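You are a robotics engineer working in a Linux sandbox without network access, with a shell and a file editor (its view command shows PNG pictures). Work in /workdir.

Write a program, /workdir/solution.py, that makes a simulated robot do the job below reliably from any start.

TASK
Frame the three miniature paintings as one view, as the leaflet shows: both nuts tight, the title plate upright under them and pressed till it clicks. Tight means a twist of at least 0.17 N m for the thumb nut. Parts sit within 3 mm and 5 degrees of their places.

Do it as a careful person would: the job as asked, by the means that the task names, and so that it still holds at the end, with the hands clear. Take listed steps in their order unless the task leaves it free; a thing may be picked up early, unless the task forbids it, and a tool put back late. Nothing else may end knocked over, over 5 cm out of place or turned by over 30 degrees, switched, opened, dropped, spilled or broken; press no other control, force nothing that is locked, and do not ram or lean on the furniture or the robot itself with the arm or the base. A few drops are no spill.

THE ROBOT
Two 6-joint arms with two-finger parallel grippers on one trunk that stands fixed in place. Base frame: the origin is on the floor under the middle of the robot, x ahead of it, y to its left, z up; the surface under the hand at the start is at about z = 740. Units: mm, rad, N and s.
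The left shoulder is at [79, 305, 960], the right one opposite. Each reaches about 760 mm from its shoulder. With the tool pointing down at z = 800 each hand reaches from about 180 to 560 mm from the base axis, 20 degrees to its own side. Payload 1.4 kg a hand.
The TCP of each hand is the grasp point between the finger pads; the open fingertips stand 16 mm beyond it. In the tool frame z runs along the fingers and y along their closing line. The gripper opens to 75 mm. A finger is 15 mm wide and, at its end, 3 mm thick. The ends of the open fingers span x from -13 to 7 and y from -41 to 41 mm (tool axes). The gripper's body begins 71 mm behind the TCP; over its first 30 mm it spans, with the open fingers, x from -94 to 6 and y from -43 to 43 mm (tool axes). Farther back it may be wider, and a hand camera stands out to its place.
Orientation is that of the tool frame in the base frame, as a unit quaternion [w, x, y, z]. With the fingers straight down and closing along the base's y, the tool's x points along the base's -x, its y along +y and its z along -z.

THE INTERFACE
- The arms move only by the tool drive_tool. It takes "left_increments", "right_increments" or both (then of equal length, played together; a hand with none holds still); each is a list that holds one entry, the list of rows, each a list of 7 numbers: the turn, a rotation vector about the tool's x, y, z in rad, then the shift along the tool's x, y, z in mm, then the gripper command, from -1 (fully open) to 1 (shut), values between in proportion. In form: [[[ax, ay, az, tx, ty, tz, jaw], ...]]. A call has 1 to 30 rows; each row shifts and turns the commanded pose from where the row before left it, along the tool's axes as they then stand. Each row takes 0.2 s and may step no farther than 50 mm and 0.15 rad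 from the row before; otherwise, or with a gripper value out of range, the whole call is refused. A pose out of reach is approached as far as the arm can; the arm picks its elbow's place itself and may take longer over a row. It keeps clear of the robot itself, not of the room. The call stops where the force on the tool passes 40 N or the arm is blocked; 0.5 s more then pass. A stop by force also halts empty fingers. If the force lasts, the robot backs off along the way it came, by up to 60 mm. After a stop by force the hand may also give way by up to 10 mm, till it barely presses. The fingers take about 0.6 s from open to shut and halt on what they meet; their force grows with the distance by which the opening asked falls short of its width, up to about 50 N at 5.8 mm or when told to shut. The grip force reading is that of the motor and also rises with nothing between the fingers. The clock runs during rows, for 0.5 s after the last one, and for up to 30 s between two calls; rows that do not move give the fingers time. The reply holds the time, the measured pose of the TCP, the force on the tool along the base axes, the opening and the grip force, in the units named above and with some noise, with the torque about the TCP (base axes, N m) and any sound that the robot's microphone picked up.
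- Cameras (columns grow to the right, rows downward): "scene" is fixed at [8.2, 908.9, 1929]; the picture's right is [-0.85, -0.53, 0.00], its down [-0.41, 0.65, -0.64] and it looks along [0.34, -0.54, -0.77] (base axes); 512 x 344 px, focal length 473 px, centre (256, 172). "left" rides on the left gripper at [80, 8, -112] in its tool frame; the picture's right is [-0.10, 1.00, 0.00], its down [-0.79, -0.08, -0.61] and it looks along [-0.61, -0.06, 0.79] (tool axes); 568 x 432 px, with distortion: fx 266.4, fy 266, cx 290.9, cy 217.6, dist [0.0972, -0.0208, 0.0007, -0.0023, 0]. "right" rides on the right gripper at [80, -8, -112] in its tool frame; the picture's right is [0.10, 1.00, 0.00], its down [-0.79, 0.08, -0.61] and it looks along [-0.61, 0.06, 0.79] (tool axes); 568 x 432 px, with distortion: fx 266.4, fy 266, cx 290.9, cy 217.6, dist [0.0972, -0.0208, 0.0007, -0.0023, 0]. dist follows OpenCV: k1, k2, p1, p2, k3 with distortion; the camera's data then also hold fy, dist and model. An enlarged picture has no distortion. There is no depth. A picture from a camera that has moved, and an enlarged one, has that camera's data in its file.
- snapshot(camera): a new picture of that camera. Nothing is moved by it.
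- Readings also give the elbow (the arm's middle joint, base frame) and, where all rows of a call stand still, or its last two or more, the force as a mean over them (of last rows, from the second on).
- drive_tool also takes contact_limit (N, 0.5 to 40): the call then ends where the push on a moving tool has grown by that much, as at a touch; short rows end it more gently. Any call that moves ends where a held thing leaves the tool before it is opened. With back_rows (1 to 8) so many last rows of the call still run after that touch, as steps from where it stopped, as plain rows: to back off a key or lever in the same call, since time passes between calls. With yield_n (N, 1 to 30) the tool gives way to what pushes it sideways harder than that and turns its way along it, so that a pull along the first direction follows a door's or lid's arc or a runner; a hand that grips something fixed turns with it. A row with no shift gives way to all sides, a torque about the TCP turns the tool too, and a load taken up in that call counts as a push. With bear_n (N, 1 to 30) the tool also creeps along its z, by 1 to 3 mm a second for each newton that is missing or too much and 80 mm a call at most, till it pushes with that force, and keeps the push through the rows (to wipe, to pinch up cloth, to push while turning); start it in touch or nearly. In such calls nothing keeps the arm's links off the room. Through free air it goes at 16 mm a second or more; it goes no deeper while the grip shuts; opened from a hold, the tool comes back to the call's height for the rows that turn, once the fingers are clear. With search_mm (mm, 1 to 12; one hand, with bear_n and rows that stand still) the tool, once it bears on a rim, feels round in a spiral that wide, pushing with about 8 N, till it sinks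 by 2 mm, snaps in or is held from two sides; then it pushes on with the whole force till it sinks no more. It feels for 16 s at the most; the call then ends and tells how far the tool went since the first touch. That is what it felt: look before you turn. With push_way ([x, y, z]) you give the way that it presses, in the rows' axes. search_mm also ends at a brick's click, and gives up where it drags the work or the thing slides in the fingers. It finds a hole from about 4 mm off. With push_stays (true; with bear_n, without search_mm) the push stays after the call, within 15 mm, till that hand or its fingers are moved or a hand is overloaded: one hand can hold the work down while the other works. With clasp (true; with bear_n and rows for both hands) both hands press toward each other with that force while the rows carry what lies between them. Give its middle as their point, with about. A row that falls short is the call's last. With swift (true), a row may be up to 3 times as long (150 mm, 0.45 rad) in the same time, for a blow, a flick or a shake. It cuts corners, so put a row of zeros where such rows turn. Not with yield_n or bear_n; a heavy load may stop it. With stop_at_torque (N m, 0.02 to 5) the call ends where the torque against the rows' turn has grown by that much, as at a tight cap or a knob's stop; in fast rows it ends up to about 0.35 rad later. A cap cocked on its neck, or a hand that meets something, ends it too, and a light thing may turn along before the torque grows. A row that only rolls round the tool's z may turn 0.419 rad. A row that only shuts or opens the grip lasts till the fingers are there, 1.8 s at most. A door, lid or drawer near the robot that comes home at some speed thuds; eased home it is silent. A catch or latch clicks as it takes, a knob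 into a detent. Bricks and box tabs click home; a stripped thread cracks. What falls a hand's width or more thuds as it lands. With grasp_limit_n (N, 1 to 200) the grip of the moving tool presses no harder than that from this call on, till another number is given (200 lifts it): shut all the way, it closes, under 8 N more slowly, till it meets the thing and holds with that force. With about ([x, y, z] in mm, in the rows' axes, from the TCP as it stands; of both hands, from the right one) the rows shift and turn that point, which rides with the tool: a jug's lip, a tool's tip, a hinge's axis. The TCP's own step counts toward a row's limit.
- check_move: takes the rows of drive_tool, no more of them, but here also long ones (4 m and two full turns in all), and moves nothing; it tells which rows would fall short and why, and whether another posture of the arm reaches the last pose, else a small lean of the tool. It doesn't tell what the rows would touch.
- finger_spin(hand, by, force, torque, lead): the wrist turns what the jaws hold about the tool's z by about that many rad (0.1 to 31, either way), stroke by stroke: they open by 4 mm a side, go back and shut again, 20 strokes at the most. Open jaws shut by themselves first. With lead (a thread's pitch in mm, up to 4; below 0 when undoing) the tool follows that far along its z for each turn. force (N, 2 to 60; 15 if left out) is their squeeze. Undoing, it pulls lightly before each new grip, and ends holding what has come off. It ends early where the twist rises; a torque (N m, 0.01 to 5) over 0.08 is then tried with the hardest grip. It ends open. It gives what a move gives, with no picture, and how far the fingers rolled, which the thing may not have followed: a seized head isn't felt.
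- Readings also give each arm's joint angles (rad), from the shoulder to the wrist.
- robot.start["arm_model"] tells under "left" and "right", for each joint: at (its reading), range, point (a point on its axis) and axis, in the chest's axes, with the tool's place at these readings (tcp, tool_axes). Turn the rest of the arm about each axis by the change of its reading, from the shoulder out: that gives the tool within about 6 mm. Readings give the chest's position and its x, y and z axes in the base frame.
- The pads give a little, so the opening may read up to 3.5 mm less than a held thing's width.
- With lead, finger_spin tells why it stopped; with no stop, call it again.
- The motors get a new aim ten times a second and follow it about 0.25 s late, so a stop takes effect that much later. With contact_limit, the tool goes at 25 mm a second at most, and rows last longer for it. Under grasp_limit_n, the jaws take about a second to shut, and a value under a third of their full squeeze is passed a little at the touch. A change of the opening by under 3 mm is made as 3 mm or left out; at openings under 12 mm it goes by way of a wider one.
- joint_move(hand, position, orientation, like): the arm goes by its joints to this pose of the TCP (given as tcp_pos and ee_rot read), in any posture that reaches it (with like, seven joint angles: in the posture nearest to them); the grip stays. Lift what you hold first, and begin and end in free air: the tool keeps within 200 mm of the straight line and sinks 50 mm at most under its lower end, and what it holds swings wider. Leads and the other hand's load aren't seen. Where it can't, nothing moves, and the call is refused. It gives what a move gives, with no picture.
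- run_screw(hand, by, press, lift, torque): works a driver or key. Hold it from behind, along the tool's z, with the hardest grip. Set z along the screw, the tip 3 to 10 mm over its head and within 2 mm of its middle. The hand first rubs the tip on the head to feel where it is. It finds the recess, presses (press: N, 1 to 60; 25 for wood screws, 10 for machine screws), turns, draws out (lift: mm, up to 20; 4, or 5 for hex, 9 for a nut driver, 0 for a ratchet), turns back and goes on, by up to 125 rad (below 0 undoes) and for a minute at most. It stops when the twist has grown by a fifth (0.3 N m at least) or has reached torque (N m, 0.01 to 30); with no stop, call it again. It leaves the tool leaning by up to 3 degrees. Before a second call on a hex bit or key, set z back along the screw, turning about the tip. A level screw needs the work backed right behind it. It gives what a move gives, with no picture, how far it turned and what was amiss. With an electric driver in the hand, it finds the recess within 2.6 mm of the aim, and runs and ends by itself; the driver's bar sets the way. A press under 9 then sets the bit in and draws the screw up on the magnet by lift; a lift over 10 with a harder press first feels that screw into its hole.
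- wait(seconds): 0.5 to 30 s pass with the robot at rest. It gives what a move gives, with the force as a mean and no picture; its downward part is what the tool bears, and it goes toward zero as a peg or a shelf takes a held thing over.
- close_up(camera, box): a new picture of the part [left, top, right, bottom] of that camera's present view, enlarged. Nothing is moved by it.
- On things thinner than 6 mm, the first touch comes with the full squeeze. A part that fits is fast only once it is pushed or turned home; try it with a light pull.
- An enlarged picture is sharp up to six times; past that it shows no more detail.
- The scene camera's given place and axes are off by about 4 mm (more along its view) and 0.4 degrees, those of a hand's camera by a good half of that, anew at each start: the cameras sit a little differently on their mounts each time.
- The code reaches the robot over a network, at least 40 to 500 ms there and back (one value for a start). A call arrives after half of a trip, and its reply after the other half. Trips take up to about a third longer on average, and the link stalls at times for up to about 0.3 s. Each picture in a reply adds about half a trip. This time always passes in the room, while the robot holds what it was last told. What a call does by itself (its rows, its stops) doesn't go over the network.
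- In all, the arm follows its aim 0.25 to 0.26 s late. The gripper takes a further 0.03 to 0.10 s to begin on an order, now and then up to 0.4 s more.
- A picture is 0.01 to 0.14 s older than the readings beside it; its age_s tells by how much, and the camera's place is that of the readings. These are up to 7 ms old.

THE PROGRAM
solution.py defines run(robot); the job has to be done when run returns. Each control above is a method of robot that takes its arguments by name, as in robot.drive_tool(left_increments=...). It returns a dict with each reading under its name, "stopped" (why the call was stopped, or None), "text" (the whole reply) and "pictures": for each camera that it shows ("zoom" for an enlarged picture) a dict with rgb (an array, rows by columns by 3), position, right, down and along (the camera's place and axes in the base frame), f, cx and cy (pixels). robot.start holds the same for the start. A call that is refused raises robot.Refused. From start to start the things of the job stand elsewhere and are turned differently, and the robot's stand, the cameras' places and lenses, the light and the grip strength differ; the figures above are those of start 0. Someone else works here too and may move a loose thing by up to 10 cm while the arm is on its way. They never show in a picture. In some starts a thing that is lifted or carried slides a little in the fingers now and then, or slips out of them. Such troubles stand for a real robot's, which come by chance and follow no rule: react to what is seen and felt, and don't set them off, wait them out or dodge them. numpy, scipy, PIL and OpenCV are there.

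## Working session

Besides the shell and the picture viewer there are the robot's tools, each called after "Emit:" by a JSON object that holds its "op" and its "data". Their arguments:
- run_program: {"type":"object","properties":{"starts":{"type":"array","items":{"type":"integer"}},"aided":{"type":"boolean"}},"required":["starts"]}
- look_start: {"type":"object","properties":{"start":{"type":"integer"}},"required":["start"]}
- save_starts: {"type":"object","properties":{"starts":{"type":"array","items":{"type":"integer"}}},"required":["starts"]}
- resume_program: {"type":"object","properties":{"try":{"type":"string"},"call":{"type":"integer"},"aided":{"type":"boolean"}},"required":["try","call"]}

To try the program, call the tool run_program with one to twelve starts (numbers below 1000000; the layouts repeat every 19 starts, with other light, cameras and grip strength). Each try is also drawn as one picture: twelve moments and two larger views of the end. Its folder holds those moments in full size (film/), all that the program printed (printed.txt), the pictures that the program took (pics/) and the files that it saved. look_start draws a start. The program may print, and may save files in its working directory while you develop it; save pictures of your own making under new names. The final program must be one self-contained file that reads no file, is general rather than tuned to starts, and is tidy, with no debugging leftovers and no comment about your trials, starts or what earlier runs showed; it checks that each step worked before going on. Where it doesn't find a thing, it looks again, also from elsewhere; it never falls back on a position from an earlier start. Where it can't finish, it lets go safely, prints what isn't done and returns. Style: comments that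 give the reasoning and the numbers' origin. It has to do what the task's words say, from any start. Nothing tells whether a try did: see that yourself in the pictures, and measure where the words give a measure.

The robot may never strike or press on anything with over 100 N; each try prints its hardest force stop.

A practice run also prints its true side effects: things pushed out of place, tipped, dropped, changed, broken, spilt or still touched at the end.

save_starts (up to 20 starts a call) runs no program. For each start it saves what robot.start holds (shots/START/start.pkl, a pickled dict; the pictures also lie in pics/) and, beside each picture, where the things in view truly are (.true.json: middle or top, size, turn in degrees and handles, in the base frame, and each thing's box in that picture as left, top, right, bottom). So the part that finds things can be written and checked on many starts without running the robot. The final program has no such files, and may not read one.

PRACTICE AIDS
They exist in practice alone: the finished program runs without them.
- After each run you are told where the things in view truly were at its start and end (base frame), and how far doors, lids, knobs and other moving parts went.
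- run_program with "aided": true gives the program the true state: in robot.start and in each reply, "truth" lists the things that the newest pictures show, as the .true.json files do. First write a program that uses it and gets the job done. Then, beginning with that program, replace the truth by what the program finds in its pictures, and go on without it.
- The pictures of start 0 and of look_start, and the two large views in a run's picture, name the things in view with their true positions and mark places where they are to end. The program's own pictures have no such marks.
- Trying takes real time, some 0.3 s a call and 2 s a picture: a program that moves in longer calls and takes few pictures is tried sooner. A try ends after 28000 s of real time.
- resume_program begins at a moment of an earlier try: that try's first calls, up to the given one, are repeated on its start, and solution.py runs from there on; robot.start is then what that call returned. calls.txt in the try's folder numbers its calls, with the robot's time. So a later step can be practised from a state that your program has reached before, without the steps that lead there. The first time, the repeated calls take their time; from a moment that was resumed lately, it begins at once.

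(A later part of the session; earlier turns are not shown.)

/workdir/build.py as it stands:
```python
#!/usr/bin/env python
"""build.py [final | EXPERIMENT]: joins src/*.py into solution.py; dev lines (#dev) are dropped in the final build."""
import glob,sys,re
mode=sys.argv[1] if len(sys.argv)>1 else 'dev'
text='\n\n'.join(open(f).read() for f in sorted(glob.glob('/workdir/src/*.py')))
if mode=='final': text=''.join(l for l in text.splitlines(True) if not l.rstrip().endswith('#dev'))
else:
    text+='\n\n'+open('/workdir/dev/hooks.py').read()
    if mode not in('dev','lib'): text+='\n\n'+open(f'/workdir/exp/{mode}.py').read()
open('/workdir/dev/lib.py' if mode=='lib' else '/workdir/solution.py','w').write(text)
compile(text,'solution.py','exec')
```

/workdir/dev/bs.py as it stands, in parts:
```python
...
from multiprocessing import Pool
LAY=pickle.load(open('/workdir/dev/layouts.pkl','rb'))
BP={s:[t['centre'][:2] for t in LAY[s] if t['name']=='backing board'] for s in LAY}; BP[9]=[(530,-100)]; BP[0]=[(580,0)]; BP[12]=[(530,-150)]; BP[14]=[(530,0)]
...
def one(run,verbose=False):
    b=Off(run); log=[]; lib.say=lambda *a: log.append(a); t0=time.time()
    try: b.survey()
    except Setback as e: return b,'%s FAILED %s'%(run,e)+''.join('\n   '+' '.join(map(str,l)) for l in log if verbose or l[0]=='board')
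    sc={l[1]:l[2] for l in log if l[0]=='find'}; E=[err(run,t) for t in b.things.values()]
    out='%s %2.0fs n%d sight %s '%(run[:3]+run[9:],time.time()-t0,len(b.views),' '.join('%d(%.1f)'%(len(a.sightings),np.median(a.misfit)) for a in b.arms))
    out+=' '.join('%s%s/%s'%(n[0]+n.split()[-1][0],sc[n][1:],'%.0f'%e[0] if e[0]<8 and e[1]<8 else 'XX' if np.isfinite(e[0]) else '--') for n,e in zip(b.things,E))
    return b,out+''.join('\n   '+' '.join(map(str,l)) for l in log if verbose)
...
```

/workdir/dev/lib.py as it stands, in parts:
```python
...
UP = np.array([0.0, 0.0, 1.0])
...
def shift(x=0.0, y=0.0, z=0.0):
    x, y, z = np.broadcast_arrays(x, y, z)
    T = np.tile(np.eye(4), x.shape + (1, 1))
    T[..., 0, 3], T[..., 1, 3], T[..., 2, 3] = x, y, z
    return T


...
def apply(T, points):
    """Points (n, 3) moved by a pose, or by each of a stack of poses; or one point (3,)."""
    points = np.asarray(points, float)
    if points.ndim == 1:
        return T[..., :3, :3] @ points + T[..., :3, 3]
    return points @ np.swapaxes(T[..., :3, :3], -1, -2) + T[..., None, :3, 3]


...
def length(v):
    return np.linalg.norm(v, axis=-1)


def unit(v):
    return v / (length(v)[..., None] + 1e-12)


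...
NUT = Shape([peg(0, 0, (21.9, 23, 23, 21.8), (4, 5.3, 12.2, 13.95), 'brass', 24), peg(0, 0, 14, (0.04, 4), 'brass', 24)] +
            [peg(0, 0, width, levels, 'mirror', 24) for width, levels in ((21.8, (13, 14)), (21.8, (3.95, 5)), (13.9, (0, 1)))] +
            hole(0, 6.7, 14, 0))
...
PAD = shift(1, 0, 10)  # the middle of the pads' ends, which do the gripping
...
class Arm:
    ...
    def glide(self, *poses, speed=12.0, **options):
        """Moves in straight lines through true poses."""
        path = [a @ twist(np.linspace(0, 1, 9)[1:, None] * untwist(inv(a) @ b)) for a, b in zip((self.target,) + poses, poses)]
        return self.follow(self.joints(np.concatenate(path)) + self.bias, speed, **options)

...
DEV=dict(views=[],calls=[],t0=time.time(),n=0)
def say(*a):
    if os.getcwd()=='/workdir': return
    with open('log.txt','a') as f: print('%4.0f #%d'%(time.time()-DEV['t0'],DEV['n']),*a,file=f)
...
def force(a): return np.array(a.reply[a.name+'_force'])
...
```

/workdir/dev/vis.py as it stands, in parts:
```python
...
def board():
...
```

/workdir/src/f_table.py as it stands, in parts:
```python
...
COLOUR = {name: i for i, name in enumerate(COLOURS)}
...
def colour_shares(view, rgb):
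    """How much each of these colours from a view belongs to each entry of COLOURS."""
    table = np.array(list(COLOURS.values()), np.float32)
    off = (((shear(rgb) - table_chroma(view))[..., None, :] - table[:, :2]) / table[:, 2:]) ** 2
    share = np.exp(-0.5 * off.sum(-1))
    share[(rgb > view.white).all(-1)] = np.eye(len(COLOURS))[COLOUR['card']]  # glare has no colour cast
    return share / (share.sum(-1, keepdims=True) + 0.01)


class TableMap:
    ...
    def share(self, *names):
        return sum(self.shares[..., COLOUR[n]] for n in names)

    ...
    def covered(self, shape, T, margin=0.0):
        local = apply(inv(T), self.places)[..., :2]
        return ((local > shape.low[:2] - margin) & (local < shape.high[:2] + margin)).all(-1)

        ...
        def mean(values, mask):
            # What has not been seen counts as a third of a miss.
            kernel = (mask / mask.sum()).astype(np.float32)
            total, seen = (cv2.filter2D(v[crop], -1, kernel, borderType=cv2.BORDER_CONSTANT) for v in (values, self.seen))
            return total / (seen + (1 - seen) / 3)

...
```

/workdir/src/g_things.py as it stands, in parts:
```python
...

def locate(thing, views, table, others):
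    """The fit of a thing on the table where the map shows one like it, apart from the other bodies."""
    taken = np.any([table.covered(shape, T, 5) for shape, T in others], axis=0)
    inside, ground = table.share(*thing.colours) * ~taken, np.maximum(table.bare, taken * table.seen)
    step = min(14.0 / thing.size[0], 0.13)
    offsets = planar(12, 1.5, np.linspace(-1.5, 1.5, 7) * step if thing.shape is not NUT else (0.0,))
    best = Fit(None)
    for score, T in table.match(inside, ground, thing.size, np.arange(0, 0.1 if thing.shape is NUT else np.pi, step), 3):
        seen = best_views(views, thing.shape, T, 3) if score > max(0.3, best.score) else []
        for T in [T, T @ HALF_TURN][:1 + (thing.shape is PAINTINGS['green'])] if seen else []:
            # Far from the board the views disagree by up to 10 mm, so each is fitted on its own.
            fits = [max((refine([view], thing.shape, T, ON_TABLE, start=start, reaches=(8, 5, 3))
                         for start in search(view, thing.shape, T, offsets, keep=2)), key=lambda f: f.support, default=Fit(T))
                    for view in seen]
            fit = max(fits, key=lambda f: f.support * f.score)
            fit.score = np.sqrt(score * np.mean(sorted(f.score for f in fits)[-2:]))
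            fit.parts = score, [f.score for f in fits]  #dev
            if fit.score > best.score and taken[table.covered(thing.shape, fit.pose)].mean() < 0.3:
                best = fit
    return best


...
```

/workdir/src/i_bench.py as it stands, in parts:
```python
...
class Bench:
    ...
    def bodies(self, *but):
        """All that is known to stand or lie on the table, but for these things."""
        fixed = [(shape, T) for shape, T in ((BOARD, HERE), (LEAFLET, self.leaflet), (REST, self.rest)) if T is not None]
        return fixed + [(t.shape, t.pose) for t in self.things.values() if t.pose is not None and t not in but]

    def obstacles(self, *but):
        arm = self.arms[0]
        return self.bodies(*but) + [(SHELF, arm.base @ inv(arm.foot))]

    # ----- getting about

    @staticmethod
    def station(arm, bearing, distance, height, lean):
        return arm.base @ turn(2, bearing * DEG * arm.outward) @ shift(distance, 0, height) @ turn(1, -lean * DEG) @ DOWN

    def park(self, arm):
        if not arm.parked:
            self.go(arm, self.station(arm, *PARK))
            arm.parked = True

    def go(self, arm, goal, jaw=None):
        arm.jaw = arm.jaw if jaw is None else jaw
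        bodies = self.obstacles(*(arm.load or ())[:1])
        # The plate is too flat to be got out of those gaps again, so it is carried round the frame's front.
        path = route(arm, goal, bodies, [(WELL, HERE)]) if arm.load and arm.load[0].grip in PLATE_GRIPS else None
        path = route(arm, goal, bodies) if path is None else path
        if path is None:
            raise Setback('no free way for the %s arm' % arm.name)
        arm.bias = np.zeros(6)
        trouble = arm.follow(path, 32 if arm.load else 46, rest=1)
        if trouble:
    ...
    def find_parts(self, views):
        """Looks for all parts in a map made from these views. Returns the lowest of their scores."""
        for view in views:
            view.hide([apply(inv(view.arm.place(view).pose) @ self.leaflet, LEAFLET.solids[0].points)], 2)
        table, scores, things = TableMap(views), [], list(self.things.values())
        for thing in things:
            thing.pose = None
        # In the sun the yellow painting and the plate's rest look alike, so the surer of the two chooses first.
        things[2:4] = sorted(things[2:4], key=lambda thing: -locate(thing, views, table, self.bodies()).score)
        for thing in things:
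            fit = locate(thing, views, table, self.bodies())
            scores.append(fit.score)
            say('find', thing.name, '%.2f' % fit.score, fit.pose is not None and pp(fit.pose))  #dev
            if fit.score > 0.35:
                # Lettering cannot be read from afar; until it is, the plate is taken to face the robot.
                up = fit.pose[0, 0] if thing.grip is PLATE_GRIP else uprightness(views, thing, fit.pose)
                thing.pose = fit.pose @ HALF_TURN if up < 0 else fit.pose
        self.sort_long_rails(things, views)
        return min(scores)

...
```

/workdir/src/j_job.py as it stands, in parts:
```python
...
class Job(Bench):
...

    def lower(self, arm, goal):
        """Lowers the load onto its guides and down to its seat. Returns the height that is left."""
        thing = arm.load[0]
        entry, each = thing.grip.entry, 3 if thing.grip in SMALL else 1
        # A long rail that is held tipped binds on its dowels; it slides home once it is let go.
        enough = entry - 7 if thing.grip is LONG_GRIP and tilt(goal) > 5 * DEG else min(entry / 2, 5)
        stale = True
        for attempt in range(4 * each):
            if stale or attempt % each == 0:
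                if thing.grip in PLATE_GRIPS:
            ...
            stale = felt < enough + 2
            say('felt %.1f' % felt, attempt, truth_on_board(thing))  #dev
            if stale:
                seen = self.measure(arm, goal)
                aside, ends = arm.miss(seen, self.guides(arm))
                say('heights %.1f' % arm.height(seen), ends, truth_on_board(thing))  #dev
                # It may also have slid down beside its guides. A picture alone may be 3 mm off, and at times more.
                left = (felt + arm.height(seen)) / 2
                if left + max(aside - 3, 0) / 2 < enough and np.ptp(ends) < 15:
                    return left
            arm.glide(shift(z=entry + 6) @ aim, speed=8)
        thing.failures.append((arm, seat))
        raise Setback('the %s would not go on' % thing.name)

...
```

```bash
cd /workdir; ls runs/041_start113/pics | sed -n '300,312p'; cat > /tmp/u3.py <<'E'
import glob,re
import numpy as np
rows=[]
for f in sorted(glob.glob('runs/03[5-9]*/log.txt')+glob.glob('runs/04*/log.txt')):
    L=open(f).read().split('\n'); name=''
    for i,l in enumerate(L):
        if '=====' in l: name=l.split('=====')[1].strip()
        if ' felt ' in l and 'nut' in name and 'TRUE' in l and l.split('felt')[1].split()[1]=='0':
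            t=np.array(l.split('[')[1].split(']')[0].split(),float)
            lev=[x for x in L[i-5:i] if ' level ' in x]
            sw=[x for x in L[i-5:i] if ' swayed ' in x]
            g=[x for x in L[i+1:i+5] if 'to goal' in x]
            h=[x for x in L[i-14:i] if ' held ' in x]
            print(f[5:-8],name,l.split('felt')[1][:5],t,'lev',lev[0].split('[')[1].split(']')[0] if lev else '', 'sw',len(sw),'seen',g[0].split('goal')[1].split('|')[0] if g else '', 'held',h[-1].split('held')[1][:34] if h else '')
E
./py /tmp/u3.py | tail -70
```

```text
224_zoom.png
231_zoom.json
231_zoom.png
233_zoom.json
233_zoom.png
234_right.json
234_right.png
237_zoom.json
237_zoom.png
238_right.json
238_right.png
243_zoom.json
243_zoom.png
036_start74 left nut  -0.9 [0.  0.  6.2] lev -0.47  0.13  0.08 sw 0 seen  [-1.2 -0.7 1.0  held  0.82 98 0 [-0.3 -0.4 0.3 | -0.2 0
036_start74 right nut  -1.6 [0.  0.  6.2] lev -0.67  0.17  0.03 sw 0 seen  [-0.7 -0.2 -0.4  held  0.79 137 0 [-0.0 -0.2 0.5 | 0.3 -
036_start76 left nut  -1.3 [0.  0.  6.2] lev -0.28 -0.32  0.29 sw 0 seen  [0.1 -0.7 0.2  held  0.70 116 0 [-0.0 1.3 -1.5 | 0.3 -
036_start76 right nut  6.2  [-4.   3.  13.2] lev -1.38 -0.3   7.08 sw 2 seen  held  0.53 86 0 [1.4 0.1 0.1 | 0.0 -0.3
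036_start76 right nut  7.7  [-2.   4.  13.2] lev  0.78 -0.69  7.52 sw 1 seen  held  0.60 100 0 [-0.3 -1.2 -0.7 | -0.8
036_start77 left nut  7.4  [-4.   2.  13.2] lev 0.59 0.72 7.77 sw 1 seen  held  0.77 118 0 [-1.1 1.4 -1.9 | -0.3 
036_start77 right nut  -2.3 [0.  0.  6.2] lev -0.29  1.21  3.67 sw 1 seen  [0.2 -0.4 -0.5  held  0.69 126 0 [-1.1 1.2 -2.0 | 0.7 0
036_start78 left nut  -0.3 [0.  0.  6.2] lev -0.44 -0.02  0.88 sw 0 seen  [0.1 -1.3 0.2  held  0.71 119 0 [-0.3 2.8 -1.8 | 0.4 0
036_start78 right nut  5.1  [ 4.   0.  13.2] lev 0.87 0.16 5.42 sw 2 seen  [-4.9 1.9 6.6  held  0.78 100 0 [2.2 -1.5 -0.8 | -0.4 
036_start79 left nut  -0.6 [0.  0.  6.2] lev 0.31 0.47 1.4  sw 0 seen  [-0.6 -0.6 -0.1  held  0.79 128 0 [0.4 0.4 0.6 | 0.2 0.3
036_start79 right nut  -0.9 [ 0.  -1.   6.2] lev -1.45 -0.5   6.65 sw 1 seen  [-0.2 -0.1 -0.9  held  0.69 117 0 [0.5 1.3 0.3 | -0.4 -0
036_start85 left nut  -0.9 [0.  0.  6.2] lev 1.25 1.62 6.86 sw 1 seen  [-0.2 -1.1 0.1  held  0.75 133 0 [0.5 -0.3 -1.4 | 0.0 0
036_start85 right nut  -2.1 [0.  0.  6.2] lev -0.44  0.36  1.88 sw 0 seen  [0.0 -0.4 -0.4  held  0.73 123 0 [-2.4 2.7 -1.4 | 0.9 1
036_start86 left nut  0.1  [0.  0.  6.2] lev -0.36  0.16  1.04 sw 0 seen  [-2.7 -0.7 2.5  held  0.80 107 0 [-0.5 -0.7 -0.6 | -0.1
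036_start86 right nut  8.7  [-2.   0.  13.2] lev  0.5  -0.    8.75 sw 1 seen  held  0.61 82 0 [-4.1 0.7 2.9 | 0.5 0.3
036_start89 left nut  7.5  [ 2.   2.  13.2] lev 0.63 0.14 7.46 sw 1 seen  held  0.73 104 0 [-1.4 0.3 1.8 | 0.5 -1
036_start89 right nut  0.2  [0.  0.  6.2] lev -1.28  0.14  1.51 sw 0 seen  [-0.7 -1.6 0.4  held  0.75 99 0 [-1.0 -2.3 2.1 | -1.5 1
037_start107 left nut  -2.0 [0.  0.  6.2] lev 0.04 0.63 4.22 sw 1 seen  [0.2 0.0 -0.3  held  0.71 122 0 [-0.1 -0.6 -0.1 | -0.9
037_start109 left nut  7.1  [-1.   3.  13.2] lev -0.42  0.29  6.37 sw 1 seen  held  0.86 129 0 [-1.3 2.0 -3.8 | 0.5 -
037_start110 left nut  0.1  [0.  0.  6.2] lev -0.44 -0.7  -0.14 sw 0 seen  [1.9 -1.6 2.4  held  0.70 92 0 [1.1 -0.6 1.3 | -0.8 -0
038_start108 left nut  0.7  [0.  0.  6.2] lev 0.32 0.24 1.43 sw 0 seen  [1.8 -1.6 1.5  held  0.66 89 0 [1.7 -1.6 2.4 | -0.3 -0
038_start108 right nut  -6.9 [ 1.  -1.   2.2] lev  1.42 -0.84  3.01 sw 1 seen  [1.6 -3.2 -3.6  held  0.59 78 0 [0.6 -0.9 -0.7 | -2.0 -
040_start111 left nut  7.6  [ 0.   1.  13.2] lev  0.   -0.    7.39 sw 1 seen  held  0.77 112 0 [-0.2 -1.4 -0.1 | -0.1
040_start111 right nut  -1.0 [ 0.  -1.   6.2] lev -0.71  0.33  1.75 sw 0 seen  [0.3 0.3 -1.3  held  0.83 108 0 [-0.1 0.4 0.4 | -0.2 -
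040_start112 left nut  -1.4 [0.  0.  6.2] lev -1.76  1.09 -0.05 sw 0 seen  [0.0 0.2 -0.5  held  0.81 106 0 [-0.4 1.0 0.4 | 0.0 0.
040_start112 right nut  -1.0 [ 0.  -1.   6.2] lev  0.6  -0.01  4.24 sw 1 seen  [-0.4 -0.5 0.0  held  0.70 120 0 [1.7 0.4 -1.1 | 0.9 0.
040_start114 left nut  5.7  [-3.  -1.  13.2] lev -1.35  0.7   5.78 sw 2 seen  held  0.77 124 0 [0.2 -0.1 -1.0 | -0.1 
040_start114 right nut  0.2  [0.  0.  6.2] lev 0.47 1.36 3.69 sw 1 seen  [0.9 0.3 -0.4  held  0.71 119 0 [-1.7 1.0 0.6 | -0.0 -
040_start115 left nut  0.3  [0.  1.  6.2] lev  1.32 -1.51  1.09 sw 0 seen  [-1.1 -1.7 1.4  held  0.83 114 0 [0.4 -0.3 -0.2 | 0.1 -
040_start115 right nut  -0.8 [0.  0.  6.2] lev -0.24 -0.07  0.73 sw 0 seen  [0.9 -0.1 -0.5  held  0.83 118 0 [1.6 -1.0 -1.8 | -0.9 
040_start116 left nut  -0.5 [ 0.  -1.   6.2] lev -0.9   1.26  3.52 sw 1 seen  [-0.2 -1.0 -0.2  held  0.88 86 0 [-0.1 -3.5 0.4 | -0.9 -
040_start116 right nut  5.8  [ 3.   0.  13.2] lev 0.39 0.46 6.51 sw 2 seen  held  0.74 92 0 [-0.4 1.2 0.2 | -0.6 0.
040_start117 left nut  0.1  [0.  0.  6.2] lev -0.01 -0.78  1.21 sw 0 seen  [2.7 1.1 3.1  held  0.66 87 0 [-0.3 0.1 -6.3 | 0.5 -1
040_start117 right nut  8.1  [-1.   2.  13.2] lev 0.94 0.23 7.91 sw 1 seen  held  0.75 105 0 [-0.1 -0.2 2.2 | -1.8 
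040_start118 left nut  -2.1 [0.  0.  6.2] lev -0.01  0.44  5.68 sw 1 seen  [0.3 0.1 -0.3  held  0.85 128 0 [-2.0 1.5 1.2 | 0.2 0.
040_start118 right nut  5.3  [ 4.   1.  13.2] lev 0.69 0.49 5.62 sw 2 seen  [4.9 0.7 6.8  held  0.82 114 0 [-0.3 1.0 0.4 | 0.2 -0
040_start88 left nut  6.2  [-3.   0.  13.2] lev 1.24 0.86 6.44 sw 2 seen  held  0.78 129 0 [0.4 0.5 -0.0 | -0.0 -
040_start88 right nut  7.1  [ 0.  -3.  13.2] lev  1.86 -0.24  7.93 sw 1 seen  held  0.85 119 0 [-2.1 -0.9 0.5 | -0.0 
040_start90 left nut  0.7  [0.  0.  7.2] lev -0.42  1.15  8.68 sw 1 seen  [-3.0 0.3 2.2  held  0.79 121 0 [-2.5 -0.3 0.9 | -0.3 
040_start90 right nut  -0.5 [ 0.  -1.   6.2] lev 0.34 0.43 1.45 sw 0 seen  [-0.1 0.2 -0.9  held  0.60 103 0 [0.9 0.4 -0.6 | -0.3 -
040_start91 left nut  -0.7 [0.  0.  6.2] lev -1.26  1.26  0.68 sw 0 seen  [-0.4 -0.1 -0.1  held  0.73 131 0 [0.3 -0.7 -0.2 | -0.0 
040_start91 right nut  7.9  [ 0.   2.  13.2] lev 1.67 0.82 7.46 sw 1 seen  held  0.75 115 0 [0.4 -0.6 0.2 | -0.0 0
040_start94 left nut  -0.8 [0.  0.  6.2] lev -0.48  0.53  0.69 sw 0 seen  [0.1 1.0 -0.3  held  0.64 103 0 [-0.0 4.2 -0.4 | 0.4 1
040_start94 right nut  -0.6 [0.  0.  6.2] lev 1.15 0.5  6.4  sw 1 seen  [0.7 -0.4 -0.1  held  0.68 115 0 [-1.9 0.6 -1.1 | 0.2 0
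041_start113 left nut  -0.3 [0.  0.  6.2] lev  0.2  -0.7   0.02 sw 0 seen  [-0.2 0.4 -0.1  held  0.71 120 0 [-0.1 3.4 -1.9 | 0.3 0
041_start113 right nut  7.9  [-5.   1.  13.2] lev 0.1  0.37 8.58 sw 1 seen  held  0.65 104 0 [-2.0 -0.7 2.2 | -2.9 
041_start113 right nut  11.1 [-2.   4.  16.2] lev -0.74  0.48 11.09 sw 1 seen  held  0.59 107 0 [-1.2 1.6 1.6 | -0.0 2
041_start113 right nut  10.7 [-1.   3.  20.2] lev -0.85  0.76 10.23 sw 1 seen  held  0.78 75 0 [0.4 -2.4 0.1 | 1.1 0.7
041_start113 right nut  3.7  [ 0.   0.  12.2] lev -1.05 -1.33  4.1  sw 2 seen  [1.5 -0.3 4.4  held  0.52 106 0 [3.6 -2.7 0.6 | -0.3 -
041_start126 left nut  -2.4 [0.  0.  6.2] lev 0.39 1.78 5.52 sw 1 seen  [0.2 -0.3 0.0  held  0.70 117 0 [0.5 0.5 -0.9 | 0.1 0.
041_start126 right nut  -1.1 [ 0.  -1.   6.2] lev -1.1  -0.61  6.11 sw 2 seen  [-0.3 -0.5 -0.6  held  0.81 107 0 [0.2 -1.6 -0.6 | 0.2 -
041_start132 left nut  -1.1 [ 0.  -1.   6.2] lev  0.08 -0.5   2.33 sw 0 seen  [-0.3 0.5 -0.2  held  0.89 147 0 [-0.2 2.3 -2.3 | 0.8 0
041_start132 right nut  5.3  [-3.  -2.  14.2] lev -0.38 -0.09  5.24 sw 2 seen  [-2.3 1.4 7.6  held  0.69 120 0 [-1.0 1.0 -2.8 | -0.0 
041_start134 left nut  0.2  [0.  1.  6.2] lev 0.63 1.08 8.27 sw 1 seen  [0.7 -1.5 1.1  held  0.74 111 0 [-0.3 -0.4 0.1 | -0.4 
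041_start134 right nut  -0.4 [0.  0.  6.2] lev 0.66 0.05 4.77 sw 1 seen  [-1.3 2.2 -1.7  held  0.68 121 0 [-1.7 2.0 -1.1 | 0.7 -
041_start135 left nut  -0.7 [0.  1.  6.2] lev -0.59  0.84  5.46 sw 2 seen  [-0.2 0.5 -0.5  held  0.68 115 0 [0.3 0.8 -1.6 | 0.4 -0
041_start135 right nut  7.9  [-3.  -2.  13.2] lev -0.2  -0.43  8.09 sw 1 seen  held  0.62 84 0 [-2.9 1.0 0.2 | 0.0 -0.
041_start137 left nut  -2.8 [ 0.  -1.   6.2] lev 0.86 0.65 4.76 sw 1 seen  [-0.2 0.6 -0.4  held  0.73 125 0 [0.8 1.1 -2.1 | -0.3 1
041_start137 right nut  0.0  [0.  0.  6.2] lev 0.06 0.26 3.13 sw 1 seen  [1.9 -1.1 0.9  held  0.75 119 0 [-0.4 1.4 -0.2 | 0.3 -
041_start141 left nut  7.8  [-3.   2.  13.2] lev -0.29  0.5   7.75 sw 1 seen  held  0.75 109 0 [0.2 -1.5 1.4 | -0.4 -
041_start141 right nut  7.4  [-3.  -3.  13.2] lev  0.98 -0.11  8.09 sw 1 seen  held  0.69 101 0 [-4.1 2.2 1.2 | 1.0 1.
041_start145 left nut  -1.9 [0.  0.  6.2] lev -0.38 -2.02  1.37 sw 0 seen  [0.5 -0.4 0.5  held  0.67 105 0 [0.2 -0.4 0.5 | 0.5 0.
041_start145 right nut  6.6  [-2.   0.  13.2] lev 1.55 0.89 7.53 sw 2 seen  held  0.78 106 0 [-3.9 0.6 -0.4 | 0.0 0
041_start145 right nut  5.3  [-4.  -1.  13.2] lev 0.34 0.08 5.11 sw 2 seen  [-1.2 3.0 6.9  held  0.73 129 0 [-0.7 -0.3 -2.3 | 0.0 
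041_start147 left nut  0.6  [0.  0.  6.2] lev 1.39 0.5  3.49 sw 1 seen  [-2.5 0.0 1.7  held  0.77 119 0 [-1.4 -0.6 0.7 | -0.0 
041_start147 right nut  -1.4 [0.  0.  6.2] lev -1.43  0.09  0.8  sw 0 seen  [0.7 -0.5 0.0  held  0.57 97 0 [-1.9 1.8 0.4 | 0.4 0.7
041_start151 left nut  1.6  [0.  0.  8.2] lev  1.33 -0.05  2.6  sw 0 seen  [0.1 1.1 1.1  held  0.81 133 0 [0.1 0.8 -1.0 | -0.3 0
041_start151 right nut  -1.5 [ 0.  -1.   6.2] lev 0.11 1.29 5.96 sw 2 seen  [-0.0 -0.1 -0.7  held  0.66 113 0 [-1.4 3.1 -2.6 | -0.4 
041_start156 left nut  -0.8 [0.  0.  6.2] lev -1.39  0.58  6.12 sw 2 seen  [-0.8 -0.8 -0.0  held  0.73 118 0 [0.7 1.3 -1.1 | 0.4 -0
041_start156 right nut  5.9  [-3.  -2.  13.2] lev -0.61  0.71  6.68 sw 2 seen  held  0.81 116 0 [0.6 0.1 -0.3 | -0.2 0
```

```bash
cd /workdir; for r in 041_start126 041_start135 041_start137; do echo "== $r"; awk '/===== left rail/{p=1} /===== right rail/{p=0} p' runs/$r/log.txt | grep -v "arrive\|route" | cut -c1-170 | tail -32; done
```

```text
== 041_start126
 903 #293 to goal [0.2 -0.3 34.3 | 0.1 -0.2 0.0]
 906 #294 level 26.8 [ 0.09 -0.15 27.25] [ 1.2  0.  -0.2]
 908 #295 level 18.2 [ 1.15 -0.47 19.04] [-3.7  4.4 -0.3]
 910 #296 level 10.0 [ 0.29  0.21 11.74] [-1.7  1.1  0.3]
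 912 #297 level 2.7 [0.01 1.02 6.98] [-0.7 -0.1  2.1]
 924 #298 swayed [-0.19 -0.86 -1.82] [-0.7  2.3 -0.4]
 928 #300 felt -2.8 0 TRUE [-1.   0.   0.2] yaw 180.0 tilt 0
 930 #301 held 0.32 39 2 [-8.2 -0.3 1.8 | 0.9 0.3 0.9]
 932 #302 board 0.67 372 [0.5 -1.2 1.1 | -0.0 -0.2 0.1] [371, 372]
 932 #302 to goal [-11.9 1.1 3.8 | 0.7 0.0 0.7]
 932 #302 heights 3.8 [3.81 3.78] TRUE [0.  0.  0.2] yaw 180.0 tilt 0
 937 #304 held 0.63 82 0 [4.1 -0.9 -2.6 | 0.1 0.2 0.2]
 939 #305 board 0.64 410 [0.4 -0.7 -0.2 | -0.1 -0.3 0.1] [410, 407]
 940 #305 to goal [-0.1 1.4 30.7 | 0.4 0.2 0.0]
 947 #308 held 0.62 86 0 [4.2 -0.9 -2.8 | 0.1 0.2 0.2]
 949 #309 board 0.66 427 [0.6 -0.6 -0.2 | -0.2 -0.1 0.0] [426, 427]
 949 #309 to goal [0.5 0.1 36.3 | -0.1 -0.2 0.4]
 957 #312 level 26.8 [-0.23  0.24 29.  ] [ 0.3 -0.5  0.9]
 970 #313 swayed [-0.54 -1.22 17.13] [-1.7  2.2 -1.4]
 975 #314 level 8.1 [-0.47 -0.29  7.9 ] [-0.9  0.4  1. ]
 979 #315 level 0.0 [-0.08  0.24  0.82] [0.4 0.  0.9]
 983 #317 felt -3.4 1 TRUE [-1.   0.   0.2] yaw -180.0 tilt 1
 985 #318 held 0.44 36 0 [2.5 -1.0 -1.9 | -0.1 0.5 0.2]
 987 #319 board 0.67 402 [0.9 -0.6 0.8 | 0.0 -0.1 0.1] [401, 402]
 987 #319 to goal [-1.8 0.5 0.2 | 0.4 0.4 0.2]
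 987 #319 heights 0.4 [ 0.43 -0.02] TRUE [-1.   0.   0.2] yaw -180.0 tilt 1
 992 #322 board 0.68 420 [0.4 -0.6 -0.1 | -0.0 -0.2 0.1] [419, 420]
 992 #322 SEATED left rail 0.39 32 share 1.01 off 1.0 [0.8 0.6 -0.1 | -0.0 0.1 0.2] [1.2 0.4 -1.4 | -0.5 0.8 0.2] TRUE [-1.   0.   0.2] yaw -180.0 tilt 0
 998 #324 board 0.56 225 [-0.3 -2.9 -0.8 | -0.3 0.4 -0.1] [225, 222]
 999 #324 SEATED left rail 0.43 70 share 0.98 off 0.9 [-0.2 0.6 -0.3 | -0.0 -0.0 0.3] [-0.1 0.2 -0.4 | -1.5 0.6 0.2] TRUE [-1.   0.   0.2] yaw -180.0 tilt 0
 999 #324 upright 0
 999 #324 STATE left rail
== 041_start135
 812 #257 to goal [-0.8 0.5 36.6 | 0.4 -0.0 -0.0]
 819 #260 level 26.8 [ 0.24 -0.2  26.72] [ 6.9 -3.7  0.2]
 822 #261 level 17.7 [-0.96 -0.14 15.71] [ 0.3 -1.7  1. ]
 825 #262 level 6.7 [-0.04 -0.26  6.05] [-1.5  0.9  0.3]
 828 #263 level 0.0 [-0.06 -0.27 -0.59] [-0.4  0.5  0.4]
 832 #265 felt -2.1 1 TRUE [-1.  -1.   0.2] yaw 0.0 tilt 0
 834 #266 held 0.34 48 3 [11.4 -0.5 6.2 | -0.3 0.1 0.9]
 836 #267 board 0.62 335 [0.4 0.4 0.3 | 0.0 0.0 0.0] [335, 335]
 836 #267 to goal [12.1 -1.6 3.5 | -0.9 -0.0 0.7]
 836 #267 heights 3.5 [3.5  3.53] TRUE [-1.  -1.   0.2] yaw 0.0 tilt 0
 842 #269 held 0.64 81 0 [-1.5 0.4 1.8 | 0.2 0.3 0.2]
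 844 #270 board 0.61 398 [0.1 0.4 0.1 | -0.1 -0.2 -0.0] [397, 398]
 844 #270 to goal [-0.6 -1.2 29.1 | -0.6 -0.4 -0.0]
 851 #273 held 0.66 90 0 [-1.6 0.4 1.7 | 0.4 0.3 0.2]
 853 #274 board 0.61 401 [0.2 0.7 0.4 | -0.1 -0.1 -0.1] [401, 401]
 853 #274 to goal [-0.6 0.2 35.4 | 0.2 -0.1 -0.2]
 859 #276 level 26.8 [ 0.18  1.09 29.03] [ 1.1 -0.4  1. ]
 872 #277 swayed [-0.81  0.32 18.64] [-0.2  0.1 -0.6]
 875 #278 level 9.6 [-0.12  1.27 11.59] [-0.3  0.7  0.8]
 877 #279 level 2.6 [-0.12  1.44  4.76] [-3.6  1.9  2.7]
 888 #280 swayed [ 0.39  1.17 -0.88] [0.2 0.8 0.3]
 892 #282 felt -1.7 2 TRUE [-1.   0.   0.2] yaw 0.0 tilt 1
 894 #283 held 0.41 34 0 [-0.4 0.4 2.3 | 0.3 0.4 0.4]
 896 #284 board 0.61 364 [0.2 0.4 -0.2 | -0.1 0.2 -0.1] [363, 364]
 897 #284 to goal [-0.6 -0.4 -0.6 | 0.6 0.5 0.1]
 897 #284 heights -0.8 [-0.36 -0.92] TRUE [-1.   0.   0.2] yaw 0.0 tilt 1
 901 #287 board 0.64 394 [0.0 -0.4 0.1 | -0.0 -0.0 -0.0] [393, 394]
 901 #287 SEATED left rail 0.41 36 share 0.97 off 1.1 [1.0 0.5 -0.0 | -0.0 0.0 -0.1] [1.3 0.4 -0.3 | -0.1 -0.1 -0.1] TRUE [-1.   0.   0.2] yaw 0.0 tilt 0
 906 #289 board 0.57 294 [0.2 0.7 -0.9 | 0.4 -0.1 0.2] [294, 293]
 907 #289 SEATED left rail 0.45 88 share 0.95 off 0.7 [0.5 0.5 -0.1 | -0.1 0.1 0.0] [0.2 0.0 -0.5 | -1.6 0.9 -0.1] TRUE [-1.   0.   0.2] yaw 0.0 tilt 0
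 907 #289 upright 0
 907 #289 STATE left rail
== 041_start137
1127 #352 swayed [1.46 1.54 9.14] [2.3 2.  0.3]
1131 #353 level 0.1 [-0.18  1.26  8.78] [5.  1.8 2.6]
1144 #354 swayed [1.04 0.89 0.68] [ 3.4  1.4 -1.1]
1149 #356 felt -2.0 0 TRUE [0.  1.  1.2] yaw -180.0 tilt 1
1151 #357 held 0.31 47 2 [9.7 3.1 3.8 | 1.2 -3.8 -1.1]
1154 #358 board 0.53 268 [-0.2 -0.3 0.7 | 0.0 -0.1 0.1] [268, 268]
1154 #358 to goal [11.7 2.9 7.5 | 0.7 3.3 -0.7]
1154 #358 heights 6.9 [9.22 5.74] TRUE [0.  1.  1.2] yaw -180.0 tilt 1
1160 #360 held 0.61 76 2 [-2.9 1.0 -4.8 | 0.5 -6.1 -0.5]
1162 #361 board 0.50 272 [0.8 -0.3 -1.6 | -0.6 -0.3 0.0] [271, 272]
1162 #361 to goal [0.1 1.2 32.8 | 1.1 -0.0 0.1]
1173 #365 held 0.66 94 1 [-2.7 1.0 -4.8 | 0.3 -6.2 -0.5]
1176 #366 board 0.48 244 [0.2 -2.0 -1.1 | -0.5 -0.2 0.2] [244, 243]
1176 #366 to goal [0.1 -2.6 38.1 | -0.4 0.2 0.1]
1185 #370 held 0.62 87 1 [-2.7 1.0 -4.8 | 0.3 -6.3 -0.4]
1187 #371 board 0.48 259 [0.8 -1.2 -1.4 | -0.6 -0.2 0.0] [259, 258]
1188 #371 to goal [-1.0 0.5 34.7 | 0.2 -0.3 -0.1]
1197 #374 level 26.8 [-0.34 -0.17 26.75] [-4.4 -2.5  0.7]
1200 #375 level 17.8 [-0.38 -0.05 16.64] [-6.1 -4.4  1.5]
1203 #376 level 7.6 [0.53 1.15 7.82] [-3.7 -3.  -0.1]
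1207 #377 level 0.0 [-0.07  0.91  1.82] [0.2 0.4 0.4]
1211 #379 felt -2.3 1 TRUE [0.  0.  1.2] yaw -180.0 tilt 1
1213 #380 held 0.31 45 2 [6.3 2.8 1.7 | 2.2 -2.6 -1.3]
1216 #381 board 0.52 271 [0.2 0.1 0.8 | -0.0 -0.2 0.0] [271, 271]
1216 #381 to goal [8.9 2.7 5.2 | 1.1 4.2 -0.9]
1216 #381 heights 4.2 [7.4  2.96] TRUE [0.  0.  1.2] yaw -180.0 tilt 1
1222 #384 board 0.54 281 [0.5 0.8 -0.7 | -0.1 -0.1 -0.0] [278, 281]
1223 #384 SEATED left rail 0.29 24 share 1.08 off 0.7 [0.4 -0.5 -0.1 | 0.0 0.1 0.1] [2.3 0.1 -1.2 | 1.3 -0.4 -0.2] TRUE [0.  0.  0.2] yaw -180.0 tilt 0
1229 #386 board 0.52 164 [0.1 1.7 -0.6 | 0.8 -0.4 0.3] [164, 164]
1229 #386 SEATED left rail 0.32 64 share 1.00 off 0.6 [-0.0 -0.4 -0.2 | -0.0 0.0 0.3] [-0.1 -0.4 -0.7 | -0.2 0.6 0.3] TRUE [0.  0.  0.2] yaw -180.0 tilt 0
1229 #386 upright 0
1229 #386 STATE left rail
```

```bash
cd /workdir; export OMP_NUM_THREADS=1 OPENBLAS_NUM_THREADS=1; cat > /tmp/e1.py <<'E'
import sys; sys.path.insert(0,'/workdir/dev'); from sub import sub
sub('src/f_table.py',
("""    return share / (share.sum(-1, keepdims=True) + 0.01)
""","""    share /= share.sum(-1, keepdims=True) + 0.01
    # In deep shade the table's light gives a rail the hue of pale wood, which itself is seldom that dark.
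    share[..., COLOUR['rail']] += share[..., COLOUR['wood']] * np.clip((75 - rgb.mean(-1)) / 25, 0, 1)
    return share
"""))
sub('src/g_things.py',
('''def locate(thing, views, table, others):
    """The fit of a thing on the table where the map shows one like it, apart from the other bodies."""
    taken = np.any([table.covered(shape, T, 5) for shape, T in others], axis=0)
    inside, ground = table.share(*thing.colours) * ~taken, np.maximum(table.bare, taken * table.seen)
''','''def locate(thing, views, table, others, by_colour=True):
    """The fit of a thing on the table where the map shows one like it, apart from the other bodies."""
    taken = np.any([table.covered(shape, T, 5) for shape, T in others], axis=0)
    inside = (table.share(*thing.colours) if by_colour else table.seen - table.bare) * ~taken
    ground = np.maximum(table.bare, taken * table.seen)
'''))
sub('src/i_bench.py',
('''        for thing in things:
            fit = locate(thing, views, table, self.bodies())
            scores.append(fit.score)
''','''        # Once the others are accounted for, one whose colours do not show is looked for by its shape alone.
        for by_colour, thing in itertools.product((True, False), things):
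            if thing.pose is not None:
                continue
            fit = locate(thing, views, table, self.bodies(), by_colour)
            scores.append(fit.score)
'''))
sub('src/j_job.py',
('''    def lower(self, arm, goal):
''','''    @staticmethod
    def caught(arm):
        """Whether the load stays behind on a pull of 2.5 N, up and aside, which is too light to lift the board."""
        start = arm.pose
        arm.glide(shift(*12 * (UP + unit((arm.base - start)[:3, 3] * [1, 1, 0]))) @ start, speed=6)
        way = length(apply(arm.pose, PAD[:3, 3]) - apply(start, PAD[:3, 3]))
        say('PULL %.1f' % way, apply(arm.pose, PAD[:3, 3]) - apply(start, PAD[:3, 3]), force(arm))  #dev
        arm.glide(start, speed=6)
        return way < 5

    def lower(self, arm, goal):
'''),
('''                if left + max(aside - 3, 0) / 2 < enough and np.ptp(ends) < 15:
                    return left
''','''                aside += 30 * (thing.name == 'left nut' and DEV.pop('test_pull', 0))  #dev
                if left + max(aside - 3, 0) / 2 < enough and np.ptp(ends) < 15:
                    return left
                if thing.shape is NUT and self.caught(arm):  # by its thread it would draw the board out of its cradle
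                    return left
'''))
E
./py /tmp/e1.py; ./build.py lib; cat exp/all.py; time ./py dev/bs.py 041_start136 041_start141 035_start50 036_start59 041_start132 040_start118
```

```text
def run(robot):
    b,resumed=begin(Job,robot)
    trouble=None
    try:
        if not resumed: trouble=b.persist(b.survey); save_state(b,'survey')
        elif any(a.load for a in b.arms) or 'setback' in open('/workdir/dev/resume.txt').read(): b.trouble='resumed'
        for step,n in b.steps():
            t=b.things[n]
            if trouble or (t.placed and n!='plate') or n in SKIP: continue
            say('=====',n); trouble=b.persist(step,t); save_state(b,n)
        b.persist(b.withdraw)
        say('GAVE UP %s'%trouble if trouble else 'DONE'); print('GAVE UP %s'%trouble if trouble else 'Done.')
    finally: dump(); save_state(b,'end')
SKIP=()
03550 33s n30 sight 5(1.4) 8(2.2) pr.67/4 mr.65/3 pp.69/2 yp.80/4 bp.38/XX gp.74/0 lr.80/2 rr.71/1 ln.62/3 rn.64/1
03659 19s n18 sight 5(1.6) 6(2.0) pr.60/2 mr.53/XX pp.68/2 yp.50/1 bp.70/3 gp.73/1 lr.65/2 rr.53/1 ln.55/1 rn.54/1
040118 19s n18 sight 4(3.2) 7(2.3) pr.73/6 mr.59/2 pp.74/2 yp.60/4 bp.65/2 gp.68/1 lr.67/XX rr.66/2 ln.65/5 rn.64/3
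041132 19s n18 sight 6(1.4) 8(1.5) pr.82/2 mr.72/1 pp.75/1 yp.77/3 bp.75/2 gp.71/1 lr.78/0 rr.51/1 ln.69/1 rn.66/2
041136 20s n18 sight 4(2.3) 8(2.9) pr.64/0 mr.61/7 pp.72/0 yp.81/2 bp.76/1 gp.72/1 lr.70/2 rr.47/3 ln.62/3 rn.58/3
041141 37s n30 sight 7(2.2) 8(1.4) pr.76/0 mr.69/1 pp.68/0 yp.59/0 bp.38/XX gp.81/1 lr.72/2 rr.65/1 ln.73/0 rn.60/0
real	1m30.043s
user	2m24.957s
sys	0m2.108s
```

```bash
cd /workdir; export OMP_NUM_THREADS=1 OPENBLAS_NUM_THREADS=1; sed -i "s/else 'XX' if np.isfinite(e\[0\])/else 'XX(%.0f,%.0f)'%e if np.isfinite(e[0])/" dev/bs.py; ./py dev/bs.py 041_start141 035_start50 036_start59 040_start118; for r in 041_start141 035_start50; do grep "find blue\|look blue\|LIE blue" runs/$r/log.txt | cut -c1-140; done;  grep "find marked\|look marked\|LIE marked" runs/036_start59/log.txt | cut -c1-140; grep "find left rail\|find right rail\|look left rail\|look right rail" runs/040_start118/log.txt | cut -c1-140
```

```text
03550 45s n30 sight 5(1.4) 8(2.2) pr.67/4 mr.65/3 pp.69/2 yp.80/4 bp.38/XX(3,13) gp.74/0 lr.80/2 rr.71/1 ln.62/3 rn.64/1
03659 25s n18 sight 5(1.6) 6(2.0) pr.60/2 mr.53/XX(10,1) pp.68/2 yp.50/1 bp.70/3 gp.73/1 lr.65/2 rr.53/1 ln.55/1 rn.54/1
040118 24s n18 sight 4(3.2) 7(2.3) pr.73/6 mr.59/2 pp.74/2 yp.60/4 bp.65/2 gp.68/1 lr.67/XX(9,0) rr.66/2 ln.65/5 rn.64/3
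041141 42s n30 sight 7(2.2) 8(1.4) pr.76/0 mr.69/1 pp.68/0 yp.59/0 bp.38/XX(3,12) gp.81/1 lr.72/2 rr.65/1 ln.73/0 rn.60/0
 146 #42 find blue painting 0.44 [219.4 -180.9 0.3 | 0.0 -0.0 21.9]
 219 #67 find blue painting 0.38 [217.3 -176.1 0.2 | 0.0 -0.0 12.8]
 311 #97 look blue painting 0.56 101 [-1.1 -2.8 -0.1 | -0.2 -0.0 12.5]
 158 #42 find blue painting 0.35 [95.6 -151.5 -0.2 | 0.0 -0.0 77.3]
 249 #67 find blue painting 0.38 [90.9 -151.2 0.1 | -0.0 -0.0 56.5]
 406 #109 look blue painting 0.54 76 [-3.5 -1.3 0.4 | -0.2 -0.6 -12.3]
 115 #42 find marked rail 0.43 [374.2 226.0 -0.7 | 0.0 -0.2 176.5]
 209 #67 find marked rail 0.42 [376.5 227.0 -1.1 | 0.1 -0.0 176.5]
 735 #228 look marked rail 0.50 100 [3.6 -4.8 -2.2 | 0.4 -0.3 -0.0]
 770 #234 LIE marked rail 0.85 [379.3 229.1 1.5 | 0.2 0.5 -3.3] tilt 1 TRUE [ 1.  4. -1.] yaw -4.0 tilt 0 0.92(1.08,1) 0.91(1.08,1) 0.91(1.0
 790 #236 look marked rail 0.51 101 [-6.6 2.6 -1.8 | -0.4 0.3 -0.2]
 821 #245 LIE marked rail 0.82 [366.5 74.3 0.2 | 0.0 -0.1 179.9] tilt 0 TRUE [ 2. -0. -0.] yaw 0.0 tilt 0 0.94(1.15,1) 0.93(1.15,1) 0.92(1.1
 830 #247 look marked rail 0.60 119 [1.2 -0.6 -1.2 | 0.5 -0.4 0.1]
 179 #42 find left rail 0.52 [198.9 -256.6 -0.3 | -0.1 0.0 141.8]
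 184 #42 find right rail 0.52 [-416.3 -216.4 0.2 | -0.0 0.0 122.6]
 921 #250 look left rail 0.51 101 [-1.1 -7.0 -0.6 | -0.2 1.1 -0.4]
 981 #269 look left rail 0.67 117 [-1.0 8.5 0.0 | -0.1 -0.1 -0.6]
1117 #305 look right rail 0.70 150 [1.7 -1.8 0.6 | 0.1 -0.0 0.2]
```

```bash
cd /workdir; sed -i "s/^    trouble=None$/    trouble=None; DEV['test_pull']=1/" exp/all.py; ./build.py all; python3 -c "import ast;ast.parse(open('solution.py').read())"; cp -r src bak/src_042
```

```text
(no output)
```

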